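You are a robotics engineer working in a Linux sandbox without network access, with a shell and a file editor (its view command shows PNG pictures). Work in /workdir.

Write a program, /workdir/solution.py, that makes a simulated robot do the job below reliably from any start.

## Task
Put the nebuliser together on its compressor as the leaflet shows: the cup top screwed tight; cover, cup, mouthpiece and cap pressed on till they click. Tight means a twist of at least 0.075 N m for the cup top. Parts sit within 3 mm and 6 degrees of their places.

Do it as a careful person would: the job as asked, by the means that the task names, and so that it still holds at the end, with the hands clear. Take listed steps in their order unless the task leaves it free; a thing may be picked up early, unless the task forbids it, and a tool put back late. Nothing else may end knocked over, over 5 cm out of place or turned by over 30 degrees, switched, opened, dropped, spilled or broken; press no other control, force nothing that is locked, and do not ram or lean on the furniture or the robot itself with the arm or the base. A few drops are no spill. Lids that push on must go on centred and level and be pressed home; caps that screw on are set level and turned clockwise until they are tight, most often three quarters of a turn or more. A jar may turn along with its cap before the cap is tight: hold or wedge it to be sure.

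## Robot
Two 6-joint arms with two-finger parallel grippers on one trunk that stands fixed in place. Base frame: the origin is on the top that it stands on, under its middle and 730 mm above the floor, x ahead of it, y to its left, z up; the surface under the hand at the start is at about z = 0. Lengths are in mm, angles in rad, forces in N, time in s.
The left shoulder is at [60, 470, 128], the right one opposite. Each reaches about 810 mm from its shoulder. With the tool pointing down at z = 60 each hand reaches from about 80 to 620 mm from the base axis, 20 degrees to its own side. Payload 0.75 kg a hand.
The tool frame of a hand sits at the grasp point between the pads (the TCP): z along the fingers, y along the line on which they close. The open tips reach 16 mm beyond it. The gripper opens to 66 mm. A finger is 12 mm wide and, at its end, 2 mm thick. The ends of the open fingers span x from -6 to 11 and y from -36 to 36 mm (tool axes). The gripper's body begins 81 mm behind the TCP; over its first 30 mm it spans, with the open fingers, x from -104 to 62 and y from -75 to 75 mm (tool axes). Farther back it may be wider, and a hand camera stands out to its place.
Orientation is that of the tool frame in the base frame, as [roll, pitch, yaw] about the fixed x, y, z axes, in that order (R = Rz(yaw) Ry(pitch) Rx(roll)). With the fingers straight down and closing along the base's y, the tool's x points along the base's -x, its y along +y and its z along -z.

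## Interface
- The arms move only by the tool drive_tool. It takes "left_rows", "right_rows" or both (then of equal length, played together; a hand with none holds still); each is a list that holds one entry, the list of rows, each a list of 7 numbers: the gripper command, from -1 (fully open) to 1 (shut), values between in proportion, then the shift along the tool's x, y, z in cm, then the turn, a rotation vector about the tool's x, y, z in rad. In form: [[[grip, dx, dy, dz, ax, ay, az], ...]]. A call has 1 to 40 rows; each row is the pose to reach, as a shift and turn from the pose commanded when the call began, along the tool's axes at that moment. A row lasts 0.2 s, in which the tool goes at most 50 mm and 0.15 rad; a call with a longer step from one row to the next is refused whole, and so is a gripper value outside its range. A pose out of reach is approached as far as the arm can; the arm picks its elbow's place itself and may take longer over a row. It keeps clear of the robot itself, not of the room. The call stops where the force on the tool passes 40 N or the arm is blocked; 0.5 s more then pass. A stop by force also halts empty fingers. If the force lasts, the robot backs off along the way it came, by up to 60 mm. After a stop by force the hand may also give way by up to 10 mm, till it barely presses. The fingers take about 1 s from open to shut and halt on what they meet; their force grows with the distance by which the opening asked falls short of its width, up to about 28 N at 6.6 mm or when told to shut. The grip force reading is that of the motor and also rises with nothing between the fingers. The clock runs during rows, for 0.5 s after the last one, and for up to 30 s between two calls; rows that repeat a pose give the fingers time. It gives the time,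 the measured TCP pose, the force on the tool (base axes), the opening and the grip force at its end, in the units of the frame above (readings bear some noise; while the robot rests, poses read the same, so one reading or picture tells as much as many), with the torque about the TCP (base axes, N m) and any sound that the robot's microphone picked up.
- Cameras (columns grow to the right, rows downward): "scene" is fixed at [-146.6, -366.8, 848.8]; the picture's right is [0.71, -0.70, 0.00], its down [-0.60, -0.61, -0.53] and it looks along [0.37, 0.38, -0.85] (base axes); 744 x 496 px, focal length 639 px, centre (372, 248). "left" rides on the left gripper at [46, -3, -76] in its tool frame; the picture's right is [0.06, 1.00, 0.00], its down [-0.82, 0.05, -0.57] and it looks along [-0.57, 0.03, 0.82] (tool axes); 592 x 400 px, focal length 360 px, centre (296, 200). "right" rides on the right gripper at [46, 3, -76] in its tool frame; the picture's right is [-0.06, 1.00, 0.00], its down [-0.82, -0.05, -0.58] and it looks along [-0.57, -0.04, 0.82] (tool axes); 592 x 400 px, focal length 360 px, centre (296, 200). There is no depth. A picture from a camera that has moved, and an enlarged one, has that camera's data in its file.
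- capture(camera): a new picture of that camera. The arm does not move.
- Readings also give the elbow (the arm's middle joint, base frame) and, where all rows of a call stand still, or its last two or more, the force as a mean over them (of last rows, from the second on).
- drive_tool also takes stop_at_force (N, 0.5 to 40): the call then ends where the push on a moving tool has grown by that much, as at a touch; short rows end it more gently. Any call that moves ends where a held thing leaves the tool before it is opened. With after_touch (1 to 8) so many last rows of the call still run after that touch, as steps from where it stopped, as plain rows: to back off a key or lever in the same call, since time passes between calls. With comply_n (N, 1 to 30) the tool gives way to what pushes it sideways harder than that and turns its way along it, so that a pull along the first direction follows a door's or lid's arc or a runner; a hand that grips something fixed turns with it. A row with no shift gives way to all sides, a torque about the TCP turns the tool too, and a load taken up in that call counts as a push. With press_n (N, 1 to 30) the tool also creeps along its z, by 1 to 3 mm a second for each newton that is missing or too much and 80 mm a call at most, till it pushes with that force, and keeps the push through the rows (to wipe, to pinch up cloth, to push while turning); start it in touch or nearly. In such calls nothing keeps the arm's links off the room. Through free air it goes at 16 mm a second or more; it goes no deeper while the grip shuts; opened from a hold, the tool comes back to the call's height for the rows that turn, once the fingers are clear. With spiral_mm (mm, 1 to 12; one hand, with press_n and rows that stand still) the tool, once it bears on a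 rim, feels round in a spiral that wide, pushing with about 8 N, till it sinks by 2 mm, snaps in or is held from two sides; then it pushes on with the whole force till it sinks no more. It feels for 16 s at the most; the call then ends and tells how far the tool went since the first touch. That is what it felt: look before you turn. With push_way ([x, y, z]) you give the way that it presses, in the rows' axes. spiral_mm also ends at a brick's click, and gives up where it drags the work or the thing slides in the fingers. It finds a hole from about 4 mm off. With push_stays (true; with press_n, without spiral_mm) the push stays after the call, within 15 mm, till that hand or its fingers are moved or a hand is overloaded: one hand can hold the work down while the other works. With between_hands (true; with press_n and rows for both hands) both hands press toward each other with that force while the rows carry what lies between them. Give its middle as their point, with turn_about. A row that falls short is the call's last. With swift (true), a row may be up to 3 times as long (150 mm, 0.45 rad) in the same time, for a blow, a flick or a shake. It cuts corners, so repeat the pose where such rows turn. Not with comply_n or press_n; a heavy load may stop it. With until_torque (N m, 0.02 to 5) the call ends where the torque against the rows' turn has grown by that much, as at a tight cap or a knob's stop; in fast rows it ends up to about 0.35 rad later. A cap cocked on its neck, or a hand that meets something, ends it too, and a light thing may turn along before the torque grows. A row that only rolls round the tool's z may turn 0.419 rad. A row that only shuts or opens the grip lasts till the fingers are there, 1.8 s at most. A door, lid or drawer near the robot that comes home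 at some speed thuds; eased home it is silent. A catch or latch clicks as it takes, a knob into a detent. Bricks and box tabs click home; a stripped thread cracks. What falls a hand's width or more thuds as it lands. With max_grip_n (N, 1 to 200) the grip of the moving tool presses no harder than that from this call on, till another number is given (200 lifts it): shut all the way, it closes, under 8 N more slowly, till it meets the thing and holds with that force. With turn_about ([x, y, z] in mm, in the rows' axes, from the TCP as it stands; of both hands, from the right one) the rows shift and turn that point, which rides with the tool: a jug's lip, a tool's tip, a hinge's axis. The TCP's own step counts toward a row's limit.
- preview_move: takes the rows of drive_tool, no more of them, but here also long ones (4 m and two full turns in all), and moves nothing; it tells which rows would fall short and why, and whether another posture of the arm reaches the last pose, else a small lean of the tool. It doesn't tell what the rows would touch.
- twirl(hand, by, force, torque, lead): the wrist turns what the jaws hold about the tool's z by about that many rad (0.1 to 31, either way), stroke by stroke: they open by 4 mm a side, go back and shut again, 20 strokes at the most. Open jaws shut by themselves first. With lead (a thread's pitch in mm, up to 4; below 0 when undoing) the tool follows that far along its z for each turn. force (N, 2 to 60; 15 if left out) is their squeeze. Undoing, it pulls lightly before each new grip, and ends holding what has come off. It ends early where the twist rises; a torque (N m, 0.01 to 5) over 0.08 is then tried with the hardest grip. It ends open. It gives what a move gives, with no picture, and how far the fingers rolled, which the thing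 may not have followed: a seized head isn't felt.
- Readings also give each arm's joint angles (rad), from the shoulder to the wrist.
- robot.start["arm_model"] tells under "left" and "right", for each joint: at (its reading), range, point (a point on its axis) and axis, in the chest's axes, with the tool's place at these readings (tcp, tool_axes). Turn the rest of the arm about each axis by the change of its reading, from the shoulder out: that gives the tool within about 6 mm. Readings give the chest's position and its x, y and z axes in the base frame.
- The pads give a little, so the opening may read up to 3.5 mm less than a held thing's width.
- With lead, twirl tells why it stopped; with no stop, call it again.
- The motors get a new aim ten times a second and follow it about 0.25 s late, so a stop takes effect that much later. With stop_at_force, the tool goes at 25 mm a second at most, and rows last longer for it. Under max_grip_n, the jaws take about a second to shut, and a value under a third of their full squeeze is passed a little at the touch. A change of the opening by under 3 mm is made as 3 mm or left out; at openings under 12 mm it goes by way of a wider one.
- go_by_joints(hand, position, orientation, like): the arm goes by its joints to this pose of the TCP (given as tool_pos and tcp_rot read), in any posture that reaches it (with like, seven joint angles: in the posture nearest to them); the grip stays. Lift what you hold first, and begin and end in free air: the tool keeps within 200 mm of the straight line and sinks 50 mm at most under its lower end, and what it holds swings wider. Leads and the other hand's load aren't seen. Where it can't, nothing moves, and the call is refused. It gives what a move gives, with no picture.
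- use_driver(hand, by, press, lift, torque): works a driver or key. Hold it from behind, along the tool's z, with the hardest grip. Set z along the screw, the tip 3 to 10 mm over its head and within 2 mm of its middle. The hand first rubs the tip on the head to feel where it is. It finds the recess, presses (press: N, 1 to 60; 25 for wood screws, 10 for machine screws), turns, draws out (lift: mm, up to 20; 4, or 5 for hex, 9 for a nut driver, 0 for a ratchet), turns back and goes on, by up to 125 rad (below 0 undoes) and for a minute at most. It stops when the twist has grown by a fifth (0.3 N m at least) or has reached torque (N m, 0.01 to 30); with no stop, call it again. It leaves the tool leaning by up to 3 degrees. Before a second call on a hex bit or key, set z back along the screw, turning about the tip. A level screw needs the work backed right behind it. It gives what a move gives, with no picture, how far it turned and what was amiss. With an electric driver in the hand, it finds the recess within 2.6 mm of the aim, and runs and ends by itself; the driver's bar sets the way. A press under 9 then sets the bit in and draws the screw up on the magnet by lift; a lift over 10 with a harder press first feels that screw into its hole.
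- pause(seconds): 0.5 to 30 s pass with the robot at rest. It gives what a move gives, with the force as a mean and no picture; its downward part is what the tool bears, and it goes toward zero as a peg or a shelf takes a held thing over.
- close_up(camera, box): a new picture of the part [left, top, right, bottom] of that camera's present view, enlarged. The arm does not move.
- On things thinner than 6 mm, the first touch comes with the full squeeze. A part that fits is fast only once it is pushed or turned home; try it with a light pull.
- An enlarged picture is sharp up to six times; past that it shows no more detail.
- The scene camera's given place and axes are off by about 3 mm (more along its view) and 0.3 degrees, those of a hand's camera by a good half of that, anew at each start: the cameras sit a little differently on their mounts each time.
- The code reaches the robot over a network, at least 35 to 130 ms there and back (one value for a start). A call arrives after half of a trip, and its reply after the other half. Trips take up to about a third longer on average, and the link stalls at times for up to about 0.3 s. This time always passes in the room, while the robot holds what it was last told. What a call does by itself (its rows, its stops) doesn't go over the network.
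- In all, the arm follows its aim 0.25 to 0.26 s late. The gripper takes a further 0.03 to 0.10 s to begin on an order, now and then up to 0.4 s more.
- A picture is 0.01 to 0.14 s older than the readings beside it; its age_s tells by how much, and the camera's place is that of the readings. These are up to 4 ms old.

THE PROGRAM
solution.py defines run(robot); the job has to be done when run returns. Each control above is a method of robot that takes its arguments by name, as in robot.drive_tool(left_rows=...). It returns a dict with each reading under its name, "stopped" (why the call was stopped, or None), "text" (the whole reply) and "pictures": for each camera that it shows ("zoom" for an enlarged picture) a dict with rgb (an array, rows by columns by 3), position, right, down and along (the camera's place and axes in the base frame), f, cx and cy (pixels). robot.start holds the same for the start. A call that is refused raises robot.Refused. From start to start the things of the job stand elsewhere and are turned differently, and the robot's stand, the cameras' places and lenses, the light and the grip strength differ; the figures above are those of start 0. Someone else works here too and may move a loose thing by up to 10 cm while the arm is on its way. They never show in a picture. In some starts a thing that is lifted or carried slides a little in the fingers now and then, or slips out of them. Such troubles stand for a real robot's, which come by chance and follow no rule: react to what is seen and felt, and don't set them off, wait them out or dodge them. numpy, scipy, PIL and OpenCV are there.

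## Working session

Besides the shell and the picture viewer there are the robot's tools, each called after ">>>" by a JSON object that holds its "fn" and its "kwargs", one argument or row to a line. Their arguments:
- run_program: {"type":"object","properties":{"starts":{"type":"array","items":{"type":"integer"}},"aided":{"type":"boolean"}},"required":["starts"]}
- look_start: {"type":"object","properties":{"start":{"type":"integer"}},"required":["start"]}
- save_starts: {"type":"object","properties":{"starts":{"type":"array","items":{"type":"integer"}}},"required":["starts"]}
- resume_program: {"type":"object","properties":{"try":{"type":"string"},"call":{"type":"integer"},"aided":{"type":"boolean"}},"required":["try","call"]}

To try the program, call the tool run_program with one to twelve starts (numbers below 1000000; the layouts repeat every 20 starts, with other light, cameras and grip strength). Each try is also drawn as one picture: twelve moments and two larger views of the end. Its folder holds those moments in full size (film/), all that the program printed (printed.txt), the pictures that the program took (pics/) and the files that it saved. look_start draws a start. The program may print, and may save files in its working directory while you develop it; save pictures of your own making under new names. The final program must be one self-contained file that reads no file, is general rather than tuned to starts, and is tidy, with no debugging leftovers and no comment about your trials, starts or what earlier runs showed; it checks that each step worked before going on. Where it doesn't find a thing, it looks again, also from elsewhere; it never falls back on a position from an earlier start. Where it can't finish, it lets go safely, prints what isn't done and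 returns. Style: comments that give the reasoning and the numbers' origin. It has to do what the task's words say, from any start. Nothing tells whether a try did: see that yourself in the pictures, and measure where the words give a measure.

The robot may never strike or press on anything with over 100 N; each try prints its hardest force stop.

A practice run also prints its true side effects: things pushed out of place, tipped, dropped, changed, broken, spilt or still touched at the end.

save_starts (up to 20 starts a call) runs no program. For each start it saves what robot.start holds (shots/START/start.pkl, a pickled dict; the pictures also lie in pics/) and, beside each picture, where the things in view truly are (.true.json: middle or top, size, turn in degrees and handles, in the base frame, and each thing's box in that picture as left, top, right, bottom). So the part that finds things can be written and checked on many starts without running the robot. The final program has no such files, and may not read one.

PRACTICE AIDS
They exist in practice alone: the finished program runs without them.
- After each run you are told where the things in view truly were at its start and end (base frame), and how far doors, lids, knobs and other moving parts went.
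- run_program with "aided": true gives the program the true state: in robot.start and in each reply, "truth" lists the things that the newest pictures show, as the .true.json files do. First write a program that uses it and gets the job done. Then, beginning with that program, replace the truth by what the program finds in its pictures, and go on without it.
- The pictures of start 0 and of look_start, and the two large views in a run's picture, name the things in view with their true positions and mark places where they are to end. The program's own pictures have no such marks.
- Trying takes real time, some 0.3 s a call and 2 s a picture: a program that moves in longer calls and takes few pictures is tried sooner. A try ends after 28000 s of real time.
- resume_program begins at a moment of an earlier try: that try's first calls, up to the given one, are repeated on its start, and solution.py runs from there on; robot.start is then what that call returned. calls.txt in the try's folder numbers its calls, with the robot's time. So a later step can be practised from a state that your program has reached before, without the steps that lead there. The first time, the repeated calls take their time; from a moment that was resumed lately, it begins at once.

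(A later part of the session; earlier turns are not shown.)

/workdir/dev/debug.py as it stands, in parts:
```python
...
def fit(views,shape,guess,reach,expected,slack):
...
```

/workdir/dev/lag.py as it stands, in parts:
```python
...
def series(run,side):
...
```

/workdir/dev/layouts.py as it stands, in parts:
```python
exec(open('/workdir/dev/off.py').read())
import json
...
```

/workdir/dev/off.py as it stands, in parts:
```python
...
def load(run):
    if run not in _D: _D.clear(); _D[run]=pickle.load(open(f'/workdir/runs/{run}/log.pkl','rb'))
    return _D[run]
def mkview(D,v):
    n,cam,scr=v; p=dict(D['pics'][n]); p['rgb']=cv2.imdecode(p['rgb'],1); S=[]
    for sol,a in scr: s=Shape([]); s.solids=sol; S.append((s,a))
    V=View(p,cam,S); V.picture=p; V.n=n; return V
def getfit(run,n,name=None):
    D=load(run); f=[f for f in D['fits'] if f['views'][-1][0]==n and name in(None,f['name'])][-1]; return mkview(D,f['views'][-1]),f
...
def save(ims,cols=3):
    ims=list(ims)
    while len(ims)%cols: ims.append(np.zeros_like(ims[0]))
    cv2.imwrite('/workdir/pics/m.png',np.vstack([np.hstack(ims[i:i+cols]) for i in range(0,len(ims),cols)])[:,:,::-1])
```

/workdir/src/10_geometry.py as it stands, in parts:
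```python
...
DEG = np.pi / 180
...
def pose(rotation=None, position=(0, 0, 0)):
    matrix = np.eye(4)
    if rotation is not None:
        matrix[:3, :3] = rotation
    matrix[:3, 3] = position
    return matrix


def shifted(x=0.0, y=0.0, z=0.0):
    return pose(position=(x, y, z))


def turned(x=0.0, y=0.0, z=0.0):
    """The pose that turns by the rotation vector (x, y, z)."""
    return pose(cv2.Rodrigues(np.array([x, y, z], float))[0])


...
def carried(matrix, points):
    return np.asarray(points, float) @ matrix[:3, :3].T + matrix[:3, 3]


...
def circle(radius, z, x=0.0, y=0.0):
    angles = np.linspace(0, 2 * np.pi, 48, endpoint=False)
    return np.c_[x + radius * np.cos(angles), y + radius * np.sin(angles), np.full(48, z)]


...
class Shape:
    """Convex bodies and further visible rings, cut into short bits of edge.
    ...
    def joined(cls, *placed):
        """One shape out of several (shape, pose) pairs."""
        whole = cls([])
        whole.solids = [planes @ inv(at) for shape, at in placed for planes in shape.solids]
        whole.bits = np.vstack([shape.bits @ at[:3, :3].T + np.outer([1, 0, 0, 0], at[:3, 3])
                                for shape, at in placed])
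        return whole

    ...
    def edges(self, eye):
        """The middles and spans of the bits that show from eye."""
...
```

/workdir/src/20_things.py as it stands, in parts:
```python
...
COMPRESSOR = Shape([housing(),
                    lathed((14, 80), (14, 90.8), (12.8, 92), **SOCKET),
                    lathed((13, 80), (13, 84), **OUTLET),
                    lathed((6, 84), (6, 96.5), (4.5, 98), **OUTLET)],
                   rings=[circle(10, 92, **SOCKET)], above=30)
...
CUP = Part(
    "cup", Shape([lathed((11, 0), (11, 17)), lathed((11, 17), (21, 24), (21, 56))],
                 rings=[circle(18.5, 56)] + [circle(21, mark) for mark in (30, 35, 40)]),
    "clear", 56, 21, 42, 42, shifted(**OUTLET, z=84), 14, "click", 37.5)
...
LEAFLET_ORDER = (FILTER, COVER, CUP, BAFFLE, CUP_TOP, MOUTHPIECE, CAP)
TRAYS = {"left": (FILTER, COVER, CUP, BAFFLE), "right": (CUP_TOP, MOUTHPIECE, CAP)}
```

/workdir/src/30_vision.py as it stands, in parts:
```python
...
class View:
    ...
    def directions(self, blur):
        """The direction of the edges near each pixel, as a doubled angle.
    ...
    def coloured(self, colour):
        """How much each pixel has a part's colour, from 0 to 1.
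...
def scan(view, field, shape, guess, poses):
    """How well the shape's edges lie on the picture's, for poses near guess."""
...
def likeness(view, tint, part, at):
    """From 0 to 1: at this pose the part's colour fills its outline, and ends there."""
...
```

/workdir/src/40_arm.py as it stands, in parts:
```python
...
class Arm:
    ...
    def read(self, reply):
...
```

```bash
cd /workdir && python3 dev/lag.py 019_start10 left 150 212
```

```text
150 1 dc   0.6  -0.3   0.0   7.0  -1.3 -10.3 | dq  -0.1  -0.3   0.3  17.2  -0.7 -27.8 | lag   3.9  -3.1   0.3   9.4  -7.5  -5.0
151 3 dc   0.0  -0.0  -0.0   0.0   0.0   0.0 | dq   0.0   0.0   0.0   0.0   0.0   0.0 | lag   3.9  -3.1   0.3   9.4  -7.5  -5.0
152 3 dc   0.0   0.0   0.0   0.0  -0.0   0.0 | dq   0.2  -0.1   0.2  -0.0  -0.5  -0.7 | lag   3.8  -3.0   0.1   9.4  -6.9  -4.4
153 7 dc  -3.8 -73.1 -42.7 -107.3  62.6 119.4 | dq  -0.3 -51.3 -25.5 -99.3  52.0 114.5 | lag   0.3 -24.7 -17.1   1.4   3.7   0.6
154 8 dc  -0.3 -146.5 -184.0 -238.9 266.7 309.7 | dq  -1.8 -147.2 -184.5 -241.4 269.1 309.3 | lag   1.7 -24.0 -16.7   3.8   1.3   1.0
155 18 dc 567.1 697.7 -1032.1 -528.7 141.8 970.3 | dq 562.6 675.1 -1022.6 -516.4 136.6 958.5 | lag   6.2  -1.5 -26.2  -8.5   6.4  12.8
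156 3 dc   0.0  -1.8  43.3   0.0 -31.5  -0.0 | dq   2.9   3.3  20.8  -9.1 -20.4   7.0 | lag   3.3  -6.6  -3.7   0.6  -4.7   5.8
158 3 dc   5.1 -38.0  53.9  -1.1 -47.2  10.3 | dq   4.8  -3.5  48.8   5.0 -42.4   5.9 | lag   3.6 -41.1   1.4  -5.4  -9.4  10.1
160 2 dc  -0.2  -6.3  19.3  -4.6 -21.6   4.0 | dq  -0.3  -8.3  23.4  -5.4 -25.4  11.1 | lag   3.7 -39.1  -2.7  -4.6  -5.6   3.0
161 1 dc   0.1   0.0   7.1   1.0  -8.2  -7.3 | dq   0.6  -0.8   3.8  -2.2  -4.8  -5.2 | lag   3.2 -38.3   0.5  -1.4  -8.9   0.9
162 1 dc  -0.5   0.0  -0.0   2.5   0.3  -1.5 | dq   0.3  -0.4   1.4  -0.2  -1.0   0.4 | lag   2.3 -37.8  -0.9   1.3  -7.6  -1.0
163 1 dc  -0.7   0.0  -0.0   2.7  -0.0  -1.7 | dq   0.0   0.0   0.0   0.0   0.0   0.0 | lag   1.5 -37.8  -0.9   4.0  -7.6  -2.7
164 4 dc  -1.5   6.5 -87.4  -3.8  82.7   2.4 | dq   0.0  -2.4 -67.7   0.2  72.1  -1.6 | lag  -0.0 -28.9 -20.6  -0.1   2.9   1.3
165 3 dc  -0.9  25.0  -8.3   3.1   8.0  -2.0 | dq  -0.5   3.1 -12.4  -0.4  12.3  -0.6 | lag  -0.4  -7.1 -16.5   3.4  -1.4  -0.1
166 3 dc   0.0  -1.2  43.3   0.0 -32.1  -0.0 | dq  -0.6   1.0  37.2   2.1 -33.2  -0.9 | lag   0.1  -9.2 -10.5   1.3  -0.3   0.9
168 2 dc   0.5  -0.0  18.3  -0.5 -23.4   3.8 | dq   0.2   3.3  -2.5  -0.1  -1.9   0.2 | lag   0.4 -12.6  10.3   1.0 -21.8   4.4
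170 2 dc  -0.1  -0.0  30.8   0.5 -32.6   3.8 | dq   0.0  -0.3  43.5   4.5 -49.4   5.3 | lag   0.2 -12.3  -2.3  -3.1  -5.0   2.9
171 1 dc   0.6  -0.0   6.0  -4.6  -4.3  -0.7 | dq  -0.4   0.3   2.4  -6.5  -2.5  -0.8 | lag   1.2 -12.6   1.3  -1.1  -6.7   3.0
172 1 dc  -0.3  -0.0   6.0   3.0  -4.3  -1.5 | dq   0.7  -1.4   8.2  -1.8  -4.9   1.7 | lag   0.2 -11.2  -0.9   3.7  -6.1  -0.2
173 1 dc  -0.9  -0.0   7.0   4.7  -7.8  -3.1 | dq  -0.7   2.6  13.0   7.5 -11.6  -1.8 | lag   0.0 -13.8  -6.9   0.9  -2.2  -1.4
174 1 dc   0.6  -0.0   7.8  -3.5 -10.0  -0.1 | dq   0.7  -0.3   7.2  -3.5 -15.9   1.6 | lag  -0.1 -13.5  -6.3   0.9   3.6  -3.1
175 1 dc  -0.2   0.4   5.0   0.2  -3.0  -2.1 | dq   0.5   0.3   2.0  -3.0  -4.3   2.3 | lag  -0.8 -13.3  -3.4   4.1   5.0  -7.5
176 1 dc  -0.9   1.1   2.9   3.4   0.4  -4.6 | dq  -1.0  -0.2   1.9   3.4  -1.4 -14.0 | lag  -0.6 -12.0  -2.4   4.1   6.8   1.9
177 1 dc  -0.2   1.2   2.8   0.3   0.1   9.0 | dq   0.4  -0.3   0.6  -2.6  -0.5   9.0 | lag  -1.2 -10.4  -0.2   7.0   7.4   1.9
178 1 dc  -0.0   7.4   5.6  -1.3  10.2  -0.0 | dq  -3.7   0.1  10.3   7.4   5.7  -5.3 | lag   2.5  -3.2  -4.9  -1.7  11.9   7.2
179 1 dc  -0.0   7.4   5.6  -1.6  10.0  -0.0 | dq   0.0   1.4  -0.9  -1.2   6.6  -0.5 | lag   2.5   2.8   1.6  -2.0  15.2   7.7
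180 1 dc  -0.0   7.3   5.6  -1.5   9.9  -0.0 | dq   0.0   0.2  -0.3   0.8   0.2  -1.3 | lag   2.4  10.0   7.5  -4.4  24.9   9.0
181 1 dc  -0.0   7.3   5.6  -1.6   9.9  -0.0 | dq   0.8   2.4  -5.2  -3.5   5.7   3.2 | lag   1.6  14.9  18.3  -2.4  29.1   5.8
182 1 dc  -0.0   7.3   5.6  -1.4   9.8  -0.0 | dq  -0.3  -0.8   1.8   2.1  -1.0  -0.9 | lag   1.9  23.1  22.0  -6.0  39.9   6.7
183 1 dc  -0.0   7.3   5.6  -1.5   9.8  -0.0 | dq   0.7   0.6  -3.0  -2.7  11.1   9.9 | lag   1.1  29.8  30.6  -4.8  38.6  -3.2
184 1 dc  -0.0   7.3   5.5  -1.4   9.7  -0.0 | dq   0.2  -0.0   0.1  -0.5   3.0  -1.9 | lag   1.0  37.1  36.0  -5.7  45.4  -1.4
185 1 dc  -0.0   7.3   5.5  -1.4   9.7  -0.0 | dq   0.4   6.1  11.2  -1.4  21.7   0.4 | lag   0.6  38.3  30.3  -5.7  33.3  -1.7
186 8 dc  18.4  -5.2  -3.2   2.5 -13.6   3.0 | dq  19.0  33.2  27.2  -3.3  19.7   1.3 | lag   0.0  -0.0   0.0   0.0  -0.0  -0.0
187 1 dc  -0.0 -11.9  -8.7   2.0 -13.4   0.0 | dq   0.4   0.2 -11.4   0.8   1.2   1.6 | lag  -0.4 -12.1   2.6   1.2 -14.6  -1.6
188 3 dc   0.0   0.0  -0.0   0.0   0.0  -0.0 | dq  33.1   0.1  -1.9  12.5   1.0  14.7 | lag -33.5 -12.1   4.6 -11.3 -15.6 -16.3
189 6 dc  33.5 -38.6 -88.8  10.8 100.3  17.0 | dq  -0.5 -33.0 -70.9  -2.6  87.2  14.6 | lag   0.5 -17.8 -13.3   2.1  -2.5 -13.8
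190 4 dc  -0.5   3.5 -114.7  -2.4 115.1  14.5 | dq   0.5 -14.1 -133.8   2.7 122.7   0.7 | lag  -0.5  -0.3   5.8  -3.1 -10.2  -0.1
191 5 dc -50.9 -168.3 255.9  -4.8 -50.1 -35.5 | dq -48.6 -147.0 249.7  -9.3 -55.2 -26.9 | lag  -2.8 -21.6  12.0   1.5  -5.1  -8.7
194 6 dc  -1.5 176.1 -214.1   0.0 -124.6  -0.0 | dq  -1.0 144.3 -194.0  -0.4 -121.2  -5.1 | lag  -3.2  10.2  -8.2   1.9  -8.5  -3.7
195 6 dc   0.0  -0.1  53.6   0.0 -43.4  -0.0 | dq  -1.0   5.5  38.4   4.1 -43.9  -2.8 | lag  -2.3   4.5   7.0  -2.1  -8.0  -0.9
196 1 dc  -1.2  14.6   8.0  -2.9  -5.5   0.5 | dq  -0.3  10.9   6.1  -6.2  -3.1   5.3 | lag  -3.1   8.2   8.9   1.2 -10.4  -5.7
197 1 dc  -1.6   3.7  11.2   3.9 -11.8  -5.8 | dq  -1.2   5.3   3.7   3.8  -8.9  -3.5 | lag  -3.6   6.7  16.4   1.3 -13.3  -7.9
198 1 dc  -0.5   0.1   8.6   0.1  -5.6  -2.3 | dq  -1.6   1.3   9.6   1.3  -7.0  -0.7 | lag  -2.4   5.4  15.4   0.1 -11.9  -9.5
199 1 dc   0.9  -0.0  10.2  -1.0  -9.0  -1.9 | dq   0.8  -0.7  10.3  -1.7 -18.6  -1.1 | lag  -2.3   6.1  15.3   0.9  -2.3 -10.3
200 1 dc   0.1  -0.0   1.4   0.8   7.9  -0.8 | dq  -0.5  -2.0   3.9   2.3  -0.8  -1.1 | lag  -1.8   8.1  12.9  -0.6   6.5 -10.1
201 1 dc   0.6   1.0   0.0  -1.5   6.0   0.2 | dq   3.0  -0.9   0.8   1.0  11.0   3.6 | lag  -4.2  10.0  12.1  -3.0   1.5 -13.4
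202 1 dc  -0.0   7.4   5.6  -1.6  10.1  -0.0 | dq  -0.9   1.1  -2.4   3.0   4.0   5.3 | lag  -3.3  16.3  20.1  -7.6   7.6 -18.8
203 1 dc  -0.0   7.4   5.6  -1.7  10.1  -0.0 | dq  -0.9  -1.5  -1.6  -3.4   9.9   5.8 | lag  -2.4  25.2  27.3  -5.9   7.8 -24.6
204 1 dc  -0.0   7.4   5.6  -1.6  10.0  -0.0 | dq  -0.1  -0.4   1.0   0.1  -0.6  -0.1 | lag  -2.3  33.0  31.9  -7.5  18.5 -24.4
205 1 dc  -0.0   7.4   5.6  -1.6  10.0  -0.0 | dq  -0.6  -3.1   4.3  -3.8   1.6   7.6 | lag  -1.7  43.5  33.1  -5.3  26.9 -32.0
206 1 dc  -0.0   7.4   5.6  -1.4  10.0  -0.0 | dq  -1.4   0.5  -1.6   4.8   4.1  -2.5 | lag  -0.3  50.5  40.3 -11.5  32.8 -29.6
207 1 dc  -0.0   7.4   5.6  -1.6   9.9  -0.0 | dq  -0.7  -0.5  -0.6  -2.4   5.7  10.8 | lag   0.4  58.4  46.5 -10.6  37.0 -40.4
208 1 dc  -0.0   7.4   5.6  -1.5   9.9  -0.0 | dq  -0.4  -0.8   0.9   2.6   2.4   7.7 | lag   0.8  66.6  51.2 -14.7  44.6 -48.1
209 1 dc  -0.0   7.4   5.6  -1.6   9.9  -0.0 | dq  -1.0   0.7  -2.3   1.7   7.9   9.8 | lag   1.8  73.3  59.1 -18.1  46.6 -57.9
210 1 dc  -0.0   7.4   5.6  -1.7   9.8   0.0 | dq   0.2   0.7  -1.6  -0.6   2.7   3.9 | lag   1.6  80.0  66.3 -19.2  53.7 -61.8
211 1 dc   2.7 -83.0 -65.0  15.8 -52.1  67.4 | dq   4.3  -3.0   1.3  -3.4   1.5   5.6 | lag   0.0   0.0  -0.0  -0.0   0.0   0.0
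212 5 dc  -1.0  -2.8 -78.4  -0.9  23.7 -57.4 | dq  -3.1  -1.6 -79.9   6.6  25.9 -66.0 | lag   2.2  -1.2   1.6  -7.5  -2.2   8.6
[[-576.5   32.8  -66.6 -138.9  -78.6    0.1]
 [-315.4  -58.6  119.0  -77.4  130.8    0.0]
 [  -0.0 -657.1 -428.6    6.3 -129.0    0.0]]   0.0 -23.2  -7.0   0.0  -1.5   0.0   0.0  13.2   5.0   0.0   0.0   0.0
```

```bash
cd /workdir && cat > dev/lagplot.py <<'E'
import sys; sys.path.insert(0,'/workdir/dev')
from lag import *
runs=sys.argv[1:]
W,H=1500,210
ims=[]
for r in runs:
  run,side=r.split(':'); S=series(run,side)
  im=np.full((H,W,3),255,np.uint8)
  for k,j in enumerate((1,2)):
    x0=k*750
    for v in range(-60,50,10):
        y=int(H/2-20-v*1.9); cv2.line(im,(x0,y),(x0+740,y),(200,200,200) if v else (0,0,0)); cv2.putText(im,str(v),(x0,y),0,.3,(0,0,0))
    for i,(p,s) in enumerate(zip(S,S[1:])):
        dq=(s['q']-p['q'])[j]*1000; lag=(s['c']-s['q'])[j]*1000
        c=(0,0,255) if dq>2 else (255,0,0) if dq<-2 else (150,150,150)
        x=x0+20+int(i*720/len(S))
        cv2.circle(im,(x,int(H/2-20-lag*1.9)),2,c,-1)
        for sg in(-1,1): cv2.circle(im,(x,int(H/2-20-(s['sb'][0][j]+sg*s['sb'][1][j])*1900)),1,(0,180,0),-1)
    cv2.putText(im,r+' j%d'%(j+1),(x0+30,12),0,.4,(0,0,0))
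  ims.append(im)
cv2.imwrite('/workdir/pics/m.png',np.vstack(ims))
E
python3 dev/lagplot.py 019_start0:left 019_start0:right 019_start10:left 019_start14:left 019_start14:right
```

```text
(no output)
```

View /workdir/pics/m.png

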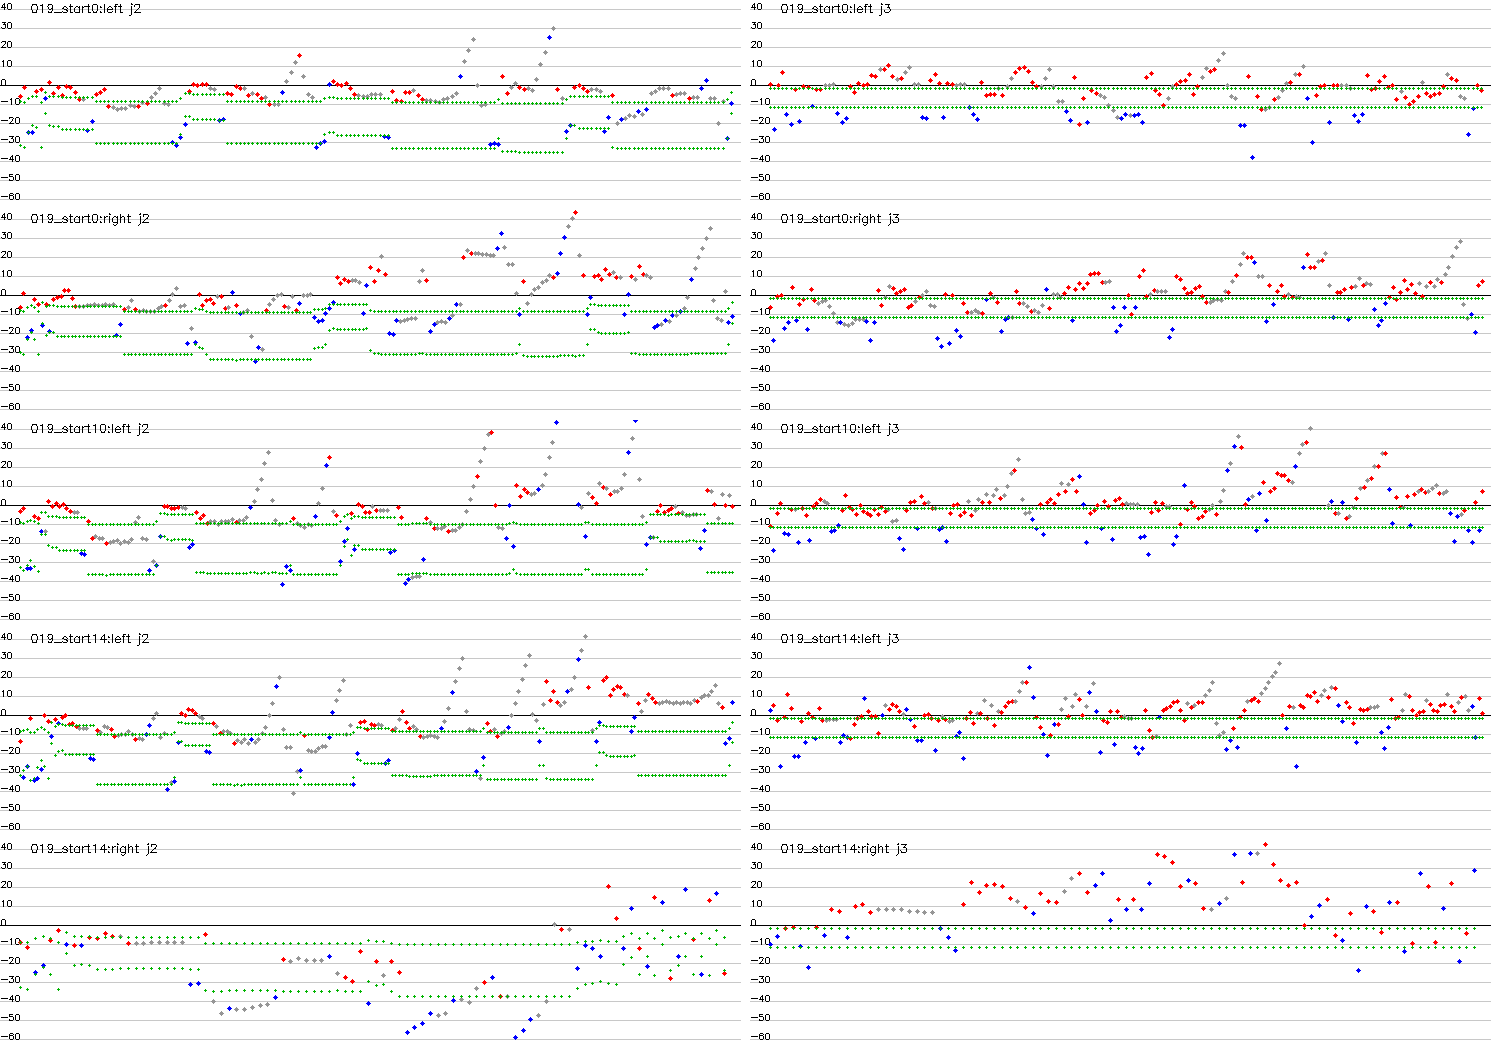

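```bash
cd /workdir && grep -n "plan cup top" -A45 runs/019_start14/printed.txt | grep -v "   step" | cut -c1-170; cat dev/x_screw.py; python3 - <<'E'
import pickle,numpy as np
s=pickle.load(open('/workdir/shots/0/start.pkl','rb'))
print(s['arm_model']['left'])
E
```

```text
158:[267] plan cup top 40.71 65.6 12.0
159-[270] spot cup top [ 346.01 -223.52    2.91] -2.82 0.97
160-[275] at grasp 0.98 [0.24 0.27 0.94]
161-[283] gap 47.5
162-[288] track 0.84 [0.39 0.08 0.74] 0.74
163-[290] hold 0.92 [ 0.4  -0.49 -0.28] [-0.12  0.12  0.12] grip point [ 3.06 -0.32 13.14] 46.8
177-[304] lowered 3.51
178-[304] end [ 0.51 -0.15  3.51] False
179-[310] track 0.91 [-0.54 -0.   -0.51] 0.23
180-[311] inspect cup top 0.95 [ 0.69 -0.9   3.73] [0.19 0.11 1.44]
181-[326] stroke 1.57 46.8 [-2.25 -1.75 19.33] [ -8.9 -19.7  -5.9]
182-   !! 335 drive_tool ['stopped in row 3 (right hand): the torque grew by the amount asked; the commanded pose is now the measured one']
183-[336] twist 0.01 [-0.53  0.04 -0.02]
184-[336] stroke 5.24 48.2 [-2.52 -3.42 10.93] [ 8.9 20.4 11.2]
185-[342] track 0.91 [-0.76  0.7  -0.48] -0.25
186-[343] inspect cup top 0.2 [-1.84 -0.92  1.24] [ 0.2   0.88 -1.62]
187-[345] track 0.92 [ 0.38 -0.52  0.14] -0.12
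188-[346] inspect cup top 0.18 [ 0.98  1.53 -5.27] [ 0.23  1.28 -1.55]
189-[348] track 0.9 [-0.88  0.97 -0.39] -0.51
190-[349] inspect cup top 0.21 [-1.53  0.32  4.67] [ 0.27 -2.74 -0.09]
191-TROUBLE the cup top is not to be seen on its seat
192-[351] seek cup top None None
193-[353] seek cup top None None
194-[355] seek cup top None None
195-[357] seek cup top None None
196-[359] seek cup top None None
197-[361] seek cup top None None
198-[363] seek cup top None None
199-TROUBLE the cup top is not to be seen
200-[365] seek cup top None None
201-[367] seek cup top None None
202-[369] seek cup top None None
203-[371] seek cup top None None
def run(robot):
    fitted={p:p.seat for p in LEAFLET_ORDER[:4]}; fitted[CUP_TOP]=CUP_TOP.seat@shifted(z=4.5)
    H=Hand(robot,'right',fitted); H.read(robot.last); H.go_by_joints(shifted(0,-40,80)@H.reading); H.go_by_joints(H.home); H.get_bearings()
    at=H.compressor@fitted[CUP_TOP]
    g=hand_at(carried(at,(0,0,6)),H.bearing(at[:3,3])+150*DEG,0)@shifted(x=2.5)
    H.move_over(shifted(z=45)@g)
    T=lambda:[(t[1][2],t[2]) for t in truth('nebuliser compressor','nebuliser cup','cup top')]
    def show(k,st,tr):
        lag=(H.unchain(H.aim,H.angles)-H.angles)*1000
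        say(k,float(H.angles[5]),float(lag[5]),H.torque[2],H.force[2],carried(inv(at)@H.tool,(0,0,15)),st or '',T() if tr else ''); return lag[5]
    for stroke in range(4):
        H.travel(shifted(z=12)@g,10); H.travel(shifted(z=5)@g,10); H.nudge(shifted(z=1.5)@g); H.nudge(shifted(z=-1)@g)
        H.grip(54); H.grip(0); H.nudge(H.tool,push=3); say(H.gap,robot.last['right_finger_force'])
        for k in range(21):
            st=H.drive([H.aim@turned(z=.05*i) for i in range(1,6)],until_torque=0.12)
            if st or k%3==2: show(k,st,True)
            if st: break
        if st: break
        H.grip(66)
    for k in range(16):
        st=H.drive([H.aim@turned(z=.02)]*3); show(k,st,True)
    H.grip(66); say(T())
{'at': [0.8889, 0.19042, 0.0, 1.2617, 0.00157, 1.70641, 0.88401], 'range': [[-3.05433, 3.05433], [-1.81514, 1.22173], [0.0, 0.0], [0.03491, 3.10669], [-3.05433, 3.05433], [-1.8326, 2.19911], [-3.05433, 3.05433]], 'point': [[60.0, 470.0, -48.0], [60.0, 470.0, 0.0], [60.0, 470.0, 0.0], [132.7, 380.5, 283.3], [257.8, 226.3, 307.0], [320.4, 149.2, 318.8], [319.2, 150.5, 214.1]], 'axis': [[0.0, 0.0, -1.0], [0.7763, 0.6303, 0.0], [0.0, 0.0, 0.0], [0.7763, 0.6303, 0.0], [-0.6259, 0.7709, -0.1183], [0.7765, 0.6302, -0.0015], [0.0119, -0.0122, 0.9999]], 'slides': [False, False, False, False, False, False, False], 'tcp': [318.1, 151.7, 119.1], 'tool_axes': [[-0.9999, 0.0042, 0.0111], [0.0044, 0.9999, 0.0122], [-0.0111, 0.0122, -0.9999]]}
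```

```bash
cd /workdir && cat > dev/trk.py <<'E'
exec(open('/workdir/dev/off.py').read())
import re
def nums(s): return np.array([float(x) for x in re.findall(r'-?\d+\.?\d*',s)])
for run in sys.argv[1:]:
    D=load(run); L=open(f'/workdir/runs/{run}/printed.txt').read().splitlines()
    cal=[]; 
    for i,l in enumerate(L):
        if ' errors ' in l: v=nums(l); cal.append(shifted(*v[-4:-1])@turned(z=v[-1]*DEG))
        if ' plan ' in l: part=[p for p in LEAFLET_ORDER if ' plan '+p.name+' ' in l][-1]
        if ' track ' in l: n=int(nums(l)[0])
        if ' lowered ' in l:
            off=nums(L[i-1])[1:4]
            v,f=getfit(run,n,'comp'); C=cal[part not in TRAYS['left']]
            true=carried(f['pose']@part.seat,off)
            k=LEAFLET_ORDER.index(part); shape=Shape.joined((COMPRESSOR,np.eye(4)),*[(p.shape,p.seat) for p in LEAFLET_ORDER[:k]])
            o=[]
            for s in (0.03,0.1,0.3):
                r=fit([v],shape,C,3,C,[s,s,s,2e-4,2e-4,s/100]); o.append(carried(inv(r.pose@part.seat),true)[:2])
            print(run,'%-12s'%part.name,'tracked',off,'cal',carried(inv(C@part.seat),true),*o,len(v.edges(shape,C)[0]))
E
python3 dev/trk.py 019_start0 019_start10 019_start14
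```

```text
019_start0 air filter   tracked [ 0.18 -0.25  0.19] cal [ 0.27 -0.43  0.02] [ 0.27 -0.4 ] [ 0.28 -0.39] [ 0.32 -0.42] 401
019_start0 filter cover tracked [-0.06 -0.5   1.6 ] cal [ 0.24 -0.73  0.98] [ 0.24 -0.73] [ 0.2  -0.72] [ 0.45 -0.76] 333
019_start0 cup          tracked [-0.13 -0.15  1.3 ] cal [ 0.11 -0.79  1.15] [ 0.1  -0.75] [ 0.06 -0.43] [-0.02 -0.3 ] 176
019_start0 baffle       tracked [ 0.06 -0.44 -0.25] cal [-0.24 -0.58  0.1 ] [-0.2 -0.5] [-0.11 -0.35] [-0.01 -0.39] 180
019_start0 cup top      tracked [0.11 0.56 3.97] cal [0.04 0.82 4.73] [0.04 0.77] [0.09 0.58] [0.19 0.52] 147
019_start0 mouthpiece   tracked [ 0.55 -0.33 16.17] cal [ 0.25  0.02 16.28] [ 0.28 -0.01] [ 0.41 -0.23] [ 0.53 -0.33] 77
019_start0 mouthpiece   tracked [0.39 1.18 5.04] cal [0.17 1.51 5.12] [0.2  1.47] [0.29 1.27] [0.38 1.2 ] 80
019_start0 valve cap    tracked [0.6  0.26 1.28] cal [-0.09  0.79  1.61] [-0.01  0.7 ] [0.43 0.31] [0.56 0.26] 274
019_start10 air filter   tracked [0.53 0.39 0.16] cal [ 0.77  0.67 -0.54] [0.76 0.63] [0.68 0.45] [0.51 0.4 ] 237
019_start10 filter cover tracked [1.01 0.01 0.78] cal [0.98 0.18 0.11] [1.02 0.15] [1.06 0.06] [ 0.97 -0.  ] 264
019_start10 cup          tracked [ 0.01  0.09 22.37] cal [-1.32 -1.02 21.98] [-1.32 -1.02] [-1.33 -1.02] [-0.64 -0.42] 36
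019_start10 cup          tracked [1.08 0.65 9.42] cal [-0.7  -0.52  9.23] [-0.7  -0.52] [-0.74 -0.53] [ 0.02 -0.02] 46
019_start14 air filter   tracked [-0.87  0.07 -0.37] cal [-1.54 -0.08 -0.08] [-1.53 -0.04] [-1.19  0.09] [-0.91  0.07] 196
019_start14 filter cover tracked [-0.96  0.05  0.85] cal [-1.56 -0.06  0.8 ] [-1.53 -0.02] [-1.22  0.03] [-1.02  0.06] 152
019_start14 cup          tracked [-0.31 -0.19  0.91] cal [-0.7   0.1   0.94] [-0.68  0.02] [-0.54 -0.18] [-0.35 -0.21] 151
019_start14 baffle       tracked [-1.3  -0.08 -0.27] cal [-1.44 -0.14 -0.34] [-1.43 -0.1 ] [-1.39 -0.06] [-1.34 -0.07] 156
019_start14 cup top      tracked [ 0.51 -0.15  3.51] cal [ 0.4  -0.4   4.27] [ 0.36 -0.34] [ 0.35 -0.11] [ 0.48 -0.01] 168
```

```bash
cd /workdir && cat > /tmp/a.py <<'E'
exec(open('/workdir/dev/off.py').read())
D=load('019_start10'); ims=[]
print([n for n in D['views'] if 25<n<45])
for n in (34,136,138,140,143,148):
    if n not in D['views']: continue
    v=mkview(D,D['views'][n]); g=shifted(401.5,195,4)
    r=fit([v],CUP.shape,g,2.5,g,[5,5,1,.003,.003,.1]); print(n,r.support,r.pose[:3,3],v.grain,likeness(v,v.coloured('clear'),CUP,r.pose), scan(v,v.directions(2),CUP.shape,r.pose,r.pose[None]))
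    ims.append(v.picture['rgb'])
save([cv2.resize(i,(592,400)) for i in ims])
E
python3 /tmp/a.py; grep -n "seek" runs/019_start10/printed.txt
```

```text
[26, 28, 30, 32, 34, 36, 39, 42]
34 0.6400146413094825 [406.42 193.92   2.77] 2.433536 0.93177736 [0.1]
136 0.0 [401.5 195.    4. ] 2.0971115 0.0 [0.]
138 0.7000790390123887 [400.93 194.54   4.  ] 2.1050534 1.0 [0.4]
140 0.718484688296352 [401.68 196.19   3.44] 2.1856432 1.0 [0.37]
143 0.6782468396180246 [401.45 195.15   5.54] 2.3094912 1.0 [0.49]
148 0.7991619814674921 [401.53 194.87   5.38] 2.2298098 1.0 [0.5]
15:[39] seek air filter [307.44 171.35   4.23] 0.85
16:[39] seek filter cover [295.06 255.45   3.27] 0.78
17:[39] seek cup None None
18:[39] seek baffle [390.43 275.6    3.47] 0.87
76:[136] seek cup None None
77:[138] seek cup None None
78:[140] seek cup [399.71 197.69   3.68] 0.58
```

View /workdir/pics/m.png

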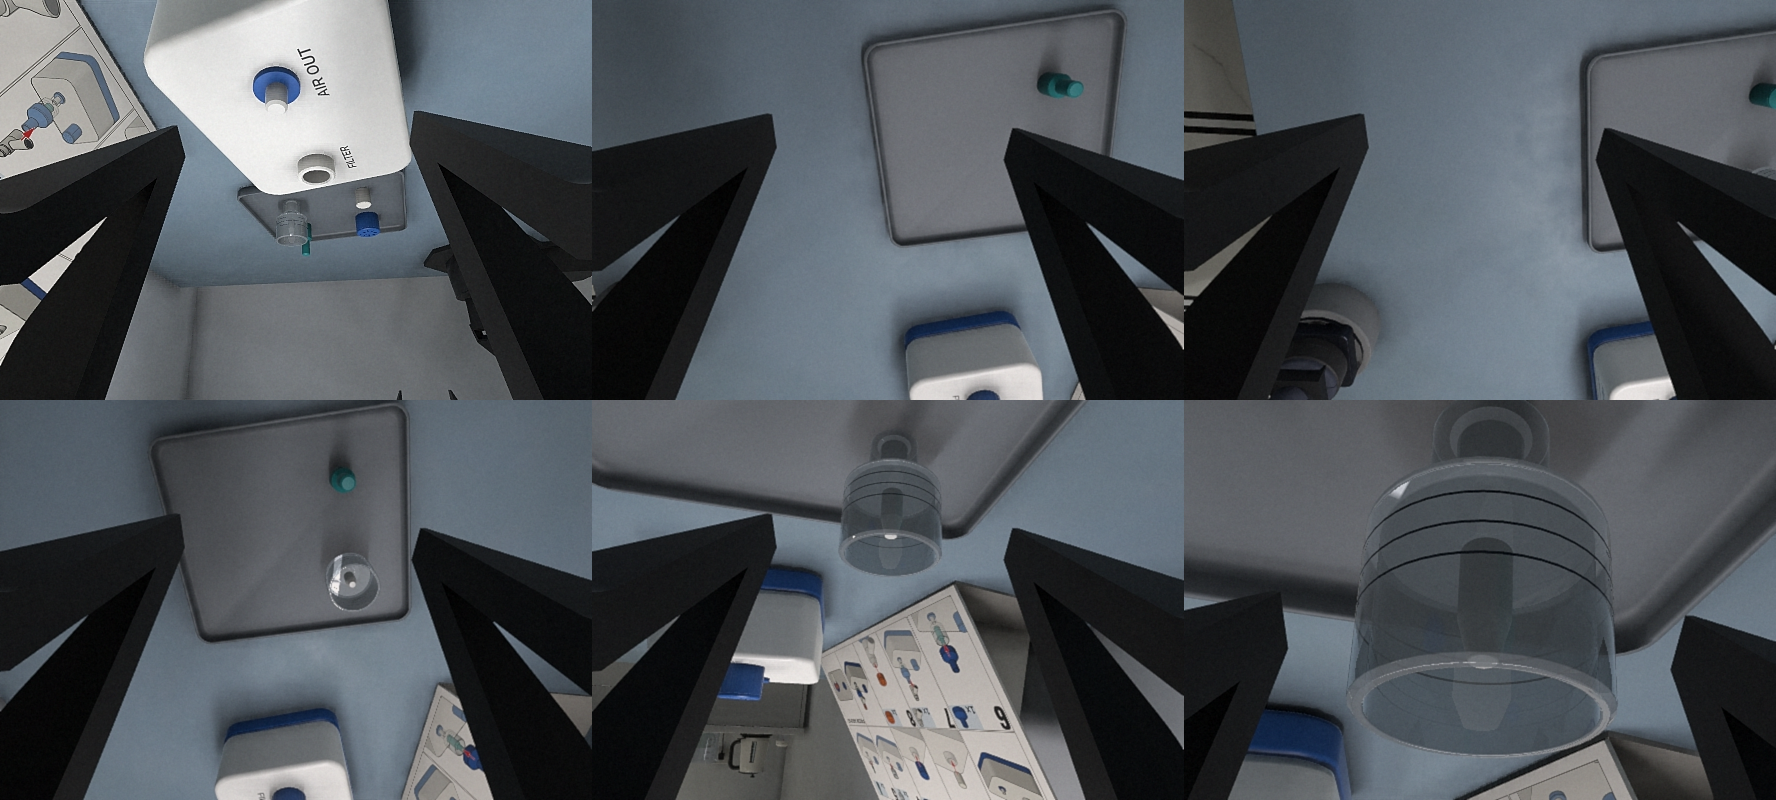

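```bash
cd /workdir && cat > dev/lagfit.py <<'E'
import sys; sys.path.insert(0,'/workdir/dev')
from lag import *
np.set_printoptions(precision=3)
R=[]
for r in sys.argv[1:]:
  for side in ('left','right'):
    S=series(r,side)
    for p,s in zip(S,S[1:]):
        if abs(s['c']-s['q']).max()<1e-7: break
        if abs(s['f'][2])>12: continue
        R.append((s['q']-p['q'],s['c']-s['q'],s['J'][2],s['rows'],s['sb'][1][1]/25e-6))
dq,lag,g=(np.array([x[k] for x in R]) for k in range(3)); rows=np.array([x[3] for x in R]); out=np.array([x[4] for x in R])
for j in range(6):
  for nm,lo,hi in(('small',.003,.02),('big',.02,9)):
    o=[]
    for sg in(1,-1):
        k=(dq[:,j]*sg>lo)&(dq[:,j]*sg<hi)
        X=np.c_[np.ones(k.sum()),(out[k]-400)/100]
        if k.sum()<5: continue
        r=least_squares(lambda b:X@b-lag[k,j]*1000,[0,0],loss='soft_l1')
        o.append('%+d n=%3d %6.1f %+5.1f/100mm mad %.1f'%(sg,k.sum(),*r.x,np.median(abs(r.fun))))
    print('j%d'%(j+1),nm,*o,sep=' | ')
E
python3 dev/lagfit.py 019_start0 019_start10 019_start14 019_start5 012_start0
```

```text
j1 | small | +1 n= 40   -0.0  +0.3/100mm mad 1.5 | -1 n= 32   -0.0  -1.1/100mm mad 1.9
j1 | big | +1 n= 77    2.3  -0.5/100mm mad 1.3 | -1 n= 61   -2.6  -0.4/100mm mad 1.4
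j2 | small | +1 n=105   -4.9  -3.0/100mm mad 1.8 | -1 n= 38  -23.8 -12.3/100mm mad 4.8
j2 | big | +1 n=132   -3.8  -1.9/100mm mad 2.0 | -1 n=115  -28.5  -8.0/100mm mad 1.8
j3 | small | +1 n=198    0.5  +0.1/100mm mad 3.5 | -1 n= 26  -12.6  +6.1/100mm mad 4.5
j3 | big | +1 n=156   -0.8  -0.4/100mm mad 2.6 | -1 n=157  -16.7  -1.3/100mm mad 3.3
j4 | small | +1 n=106    0.6  +0.8/100mm mad 2.3 | -1 n= 98    0.3  +0.2/100mm mad 1.7
j4 | big | +1 n= 57    4.3  +0.8/100mm mad 2.3 | -1 n= 62   -3.1  +0.4/100mm mad 2.2
j5 | small | +1 n= 28    1.7  -2.4/100mm mad 3.8 | -1 n=226   -3.7  -0.4/100mm mad 3.1
j5 | big | +1 n=157    3.3  +0.3/100mm mad 2.7 | -1 n=182   -4.3  -0.2/100mm mad 3.0
j6 | small | +1 n=114   -0.3  +0.1/100mm mad 2.3 | -1 n=120    0.4  -1.1/100mm mad 2.9
j6 | big | +1 n= 92    3.1  +0.7/100mm mad 2.8 | -1 n= 74   -2.9  -0.3/100mm mad 2.7
```

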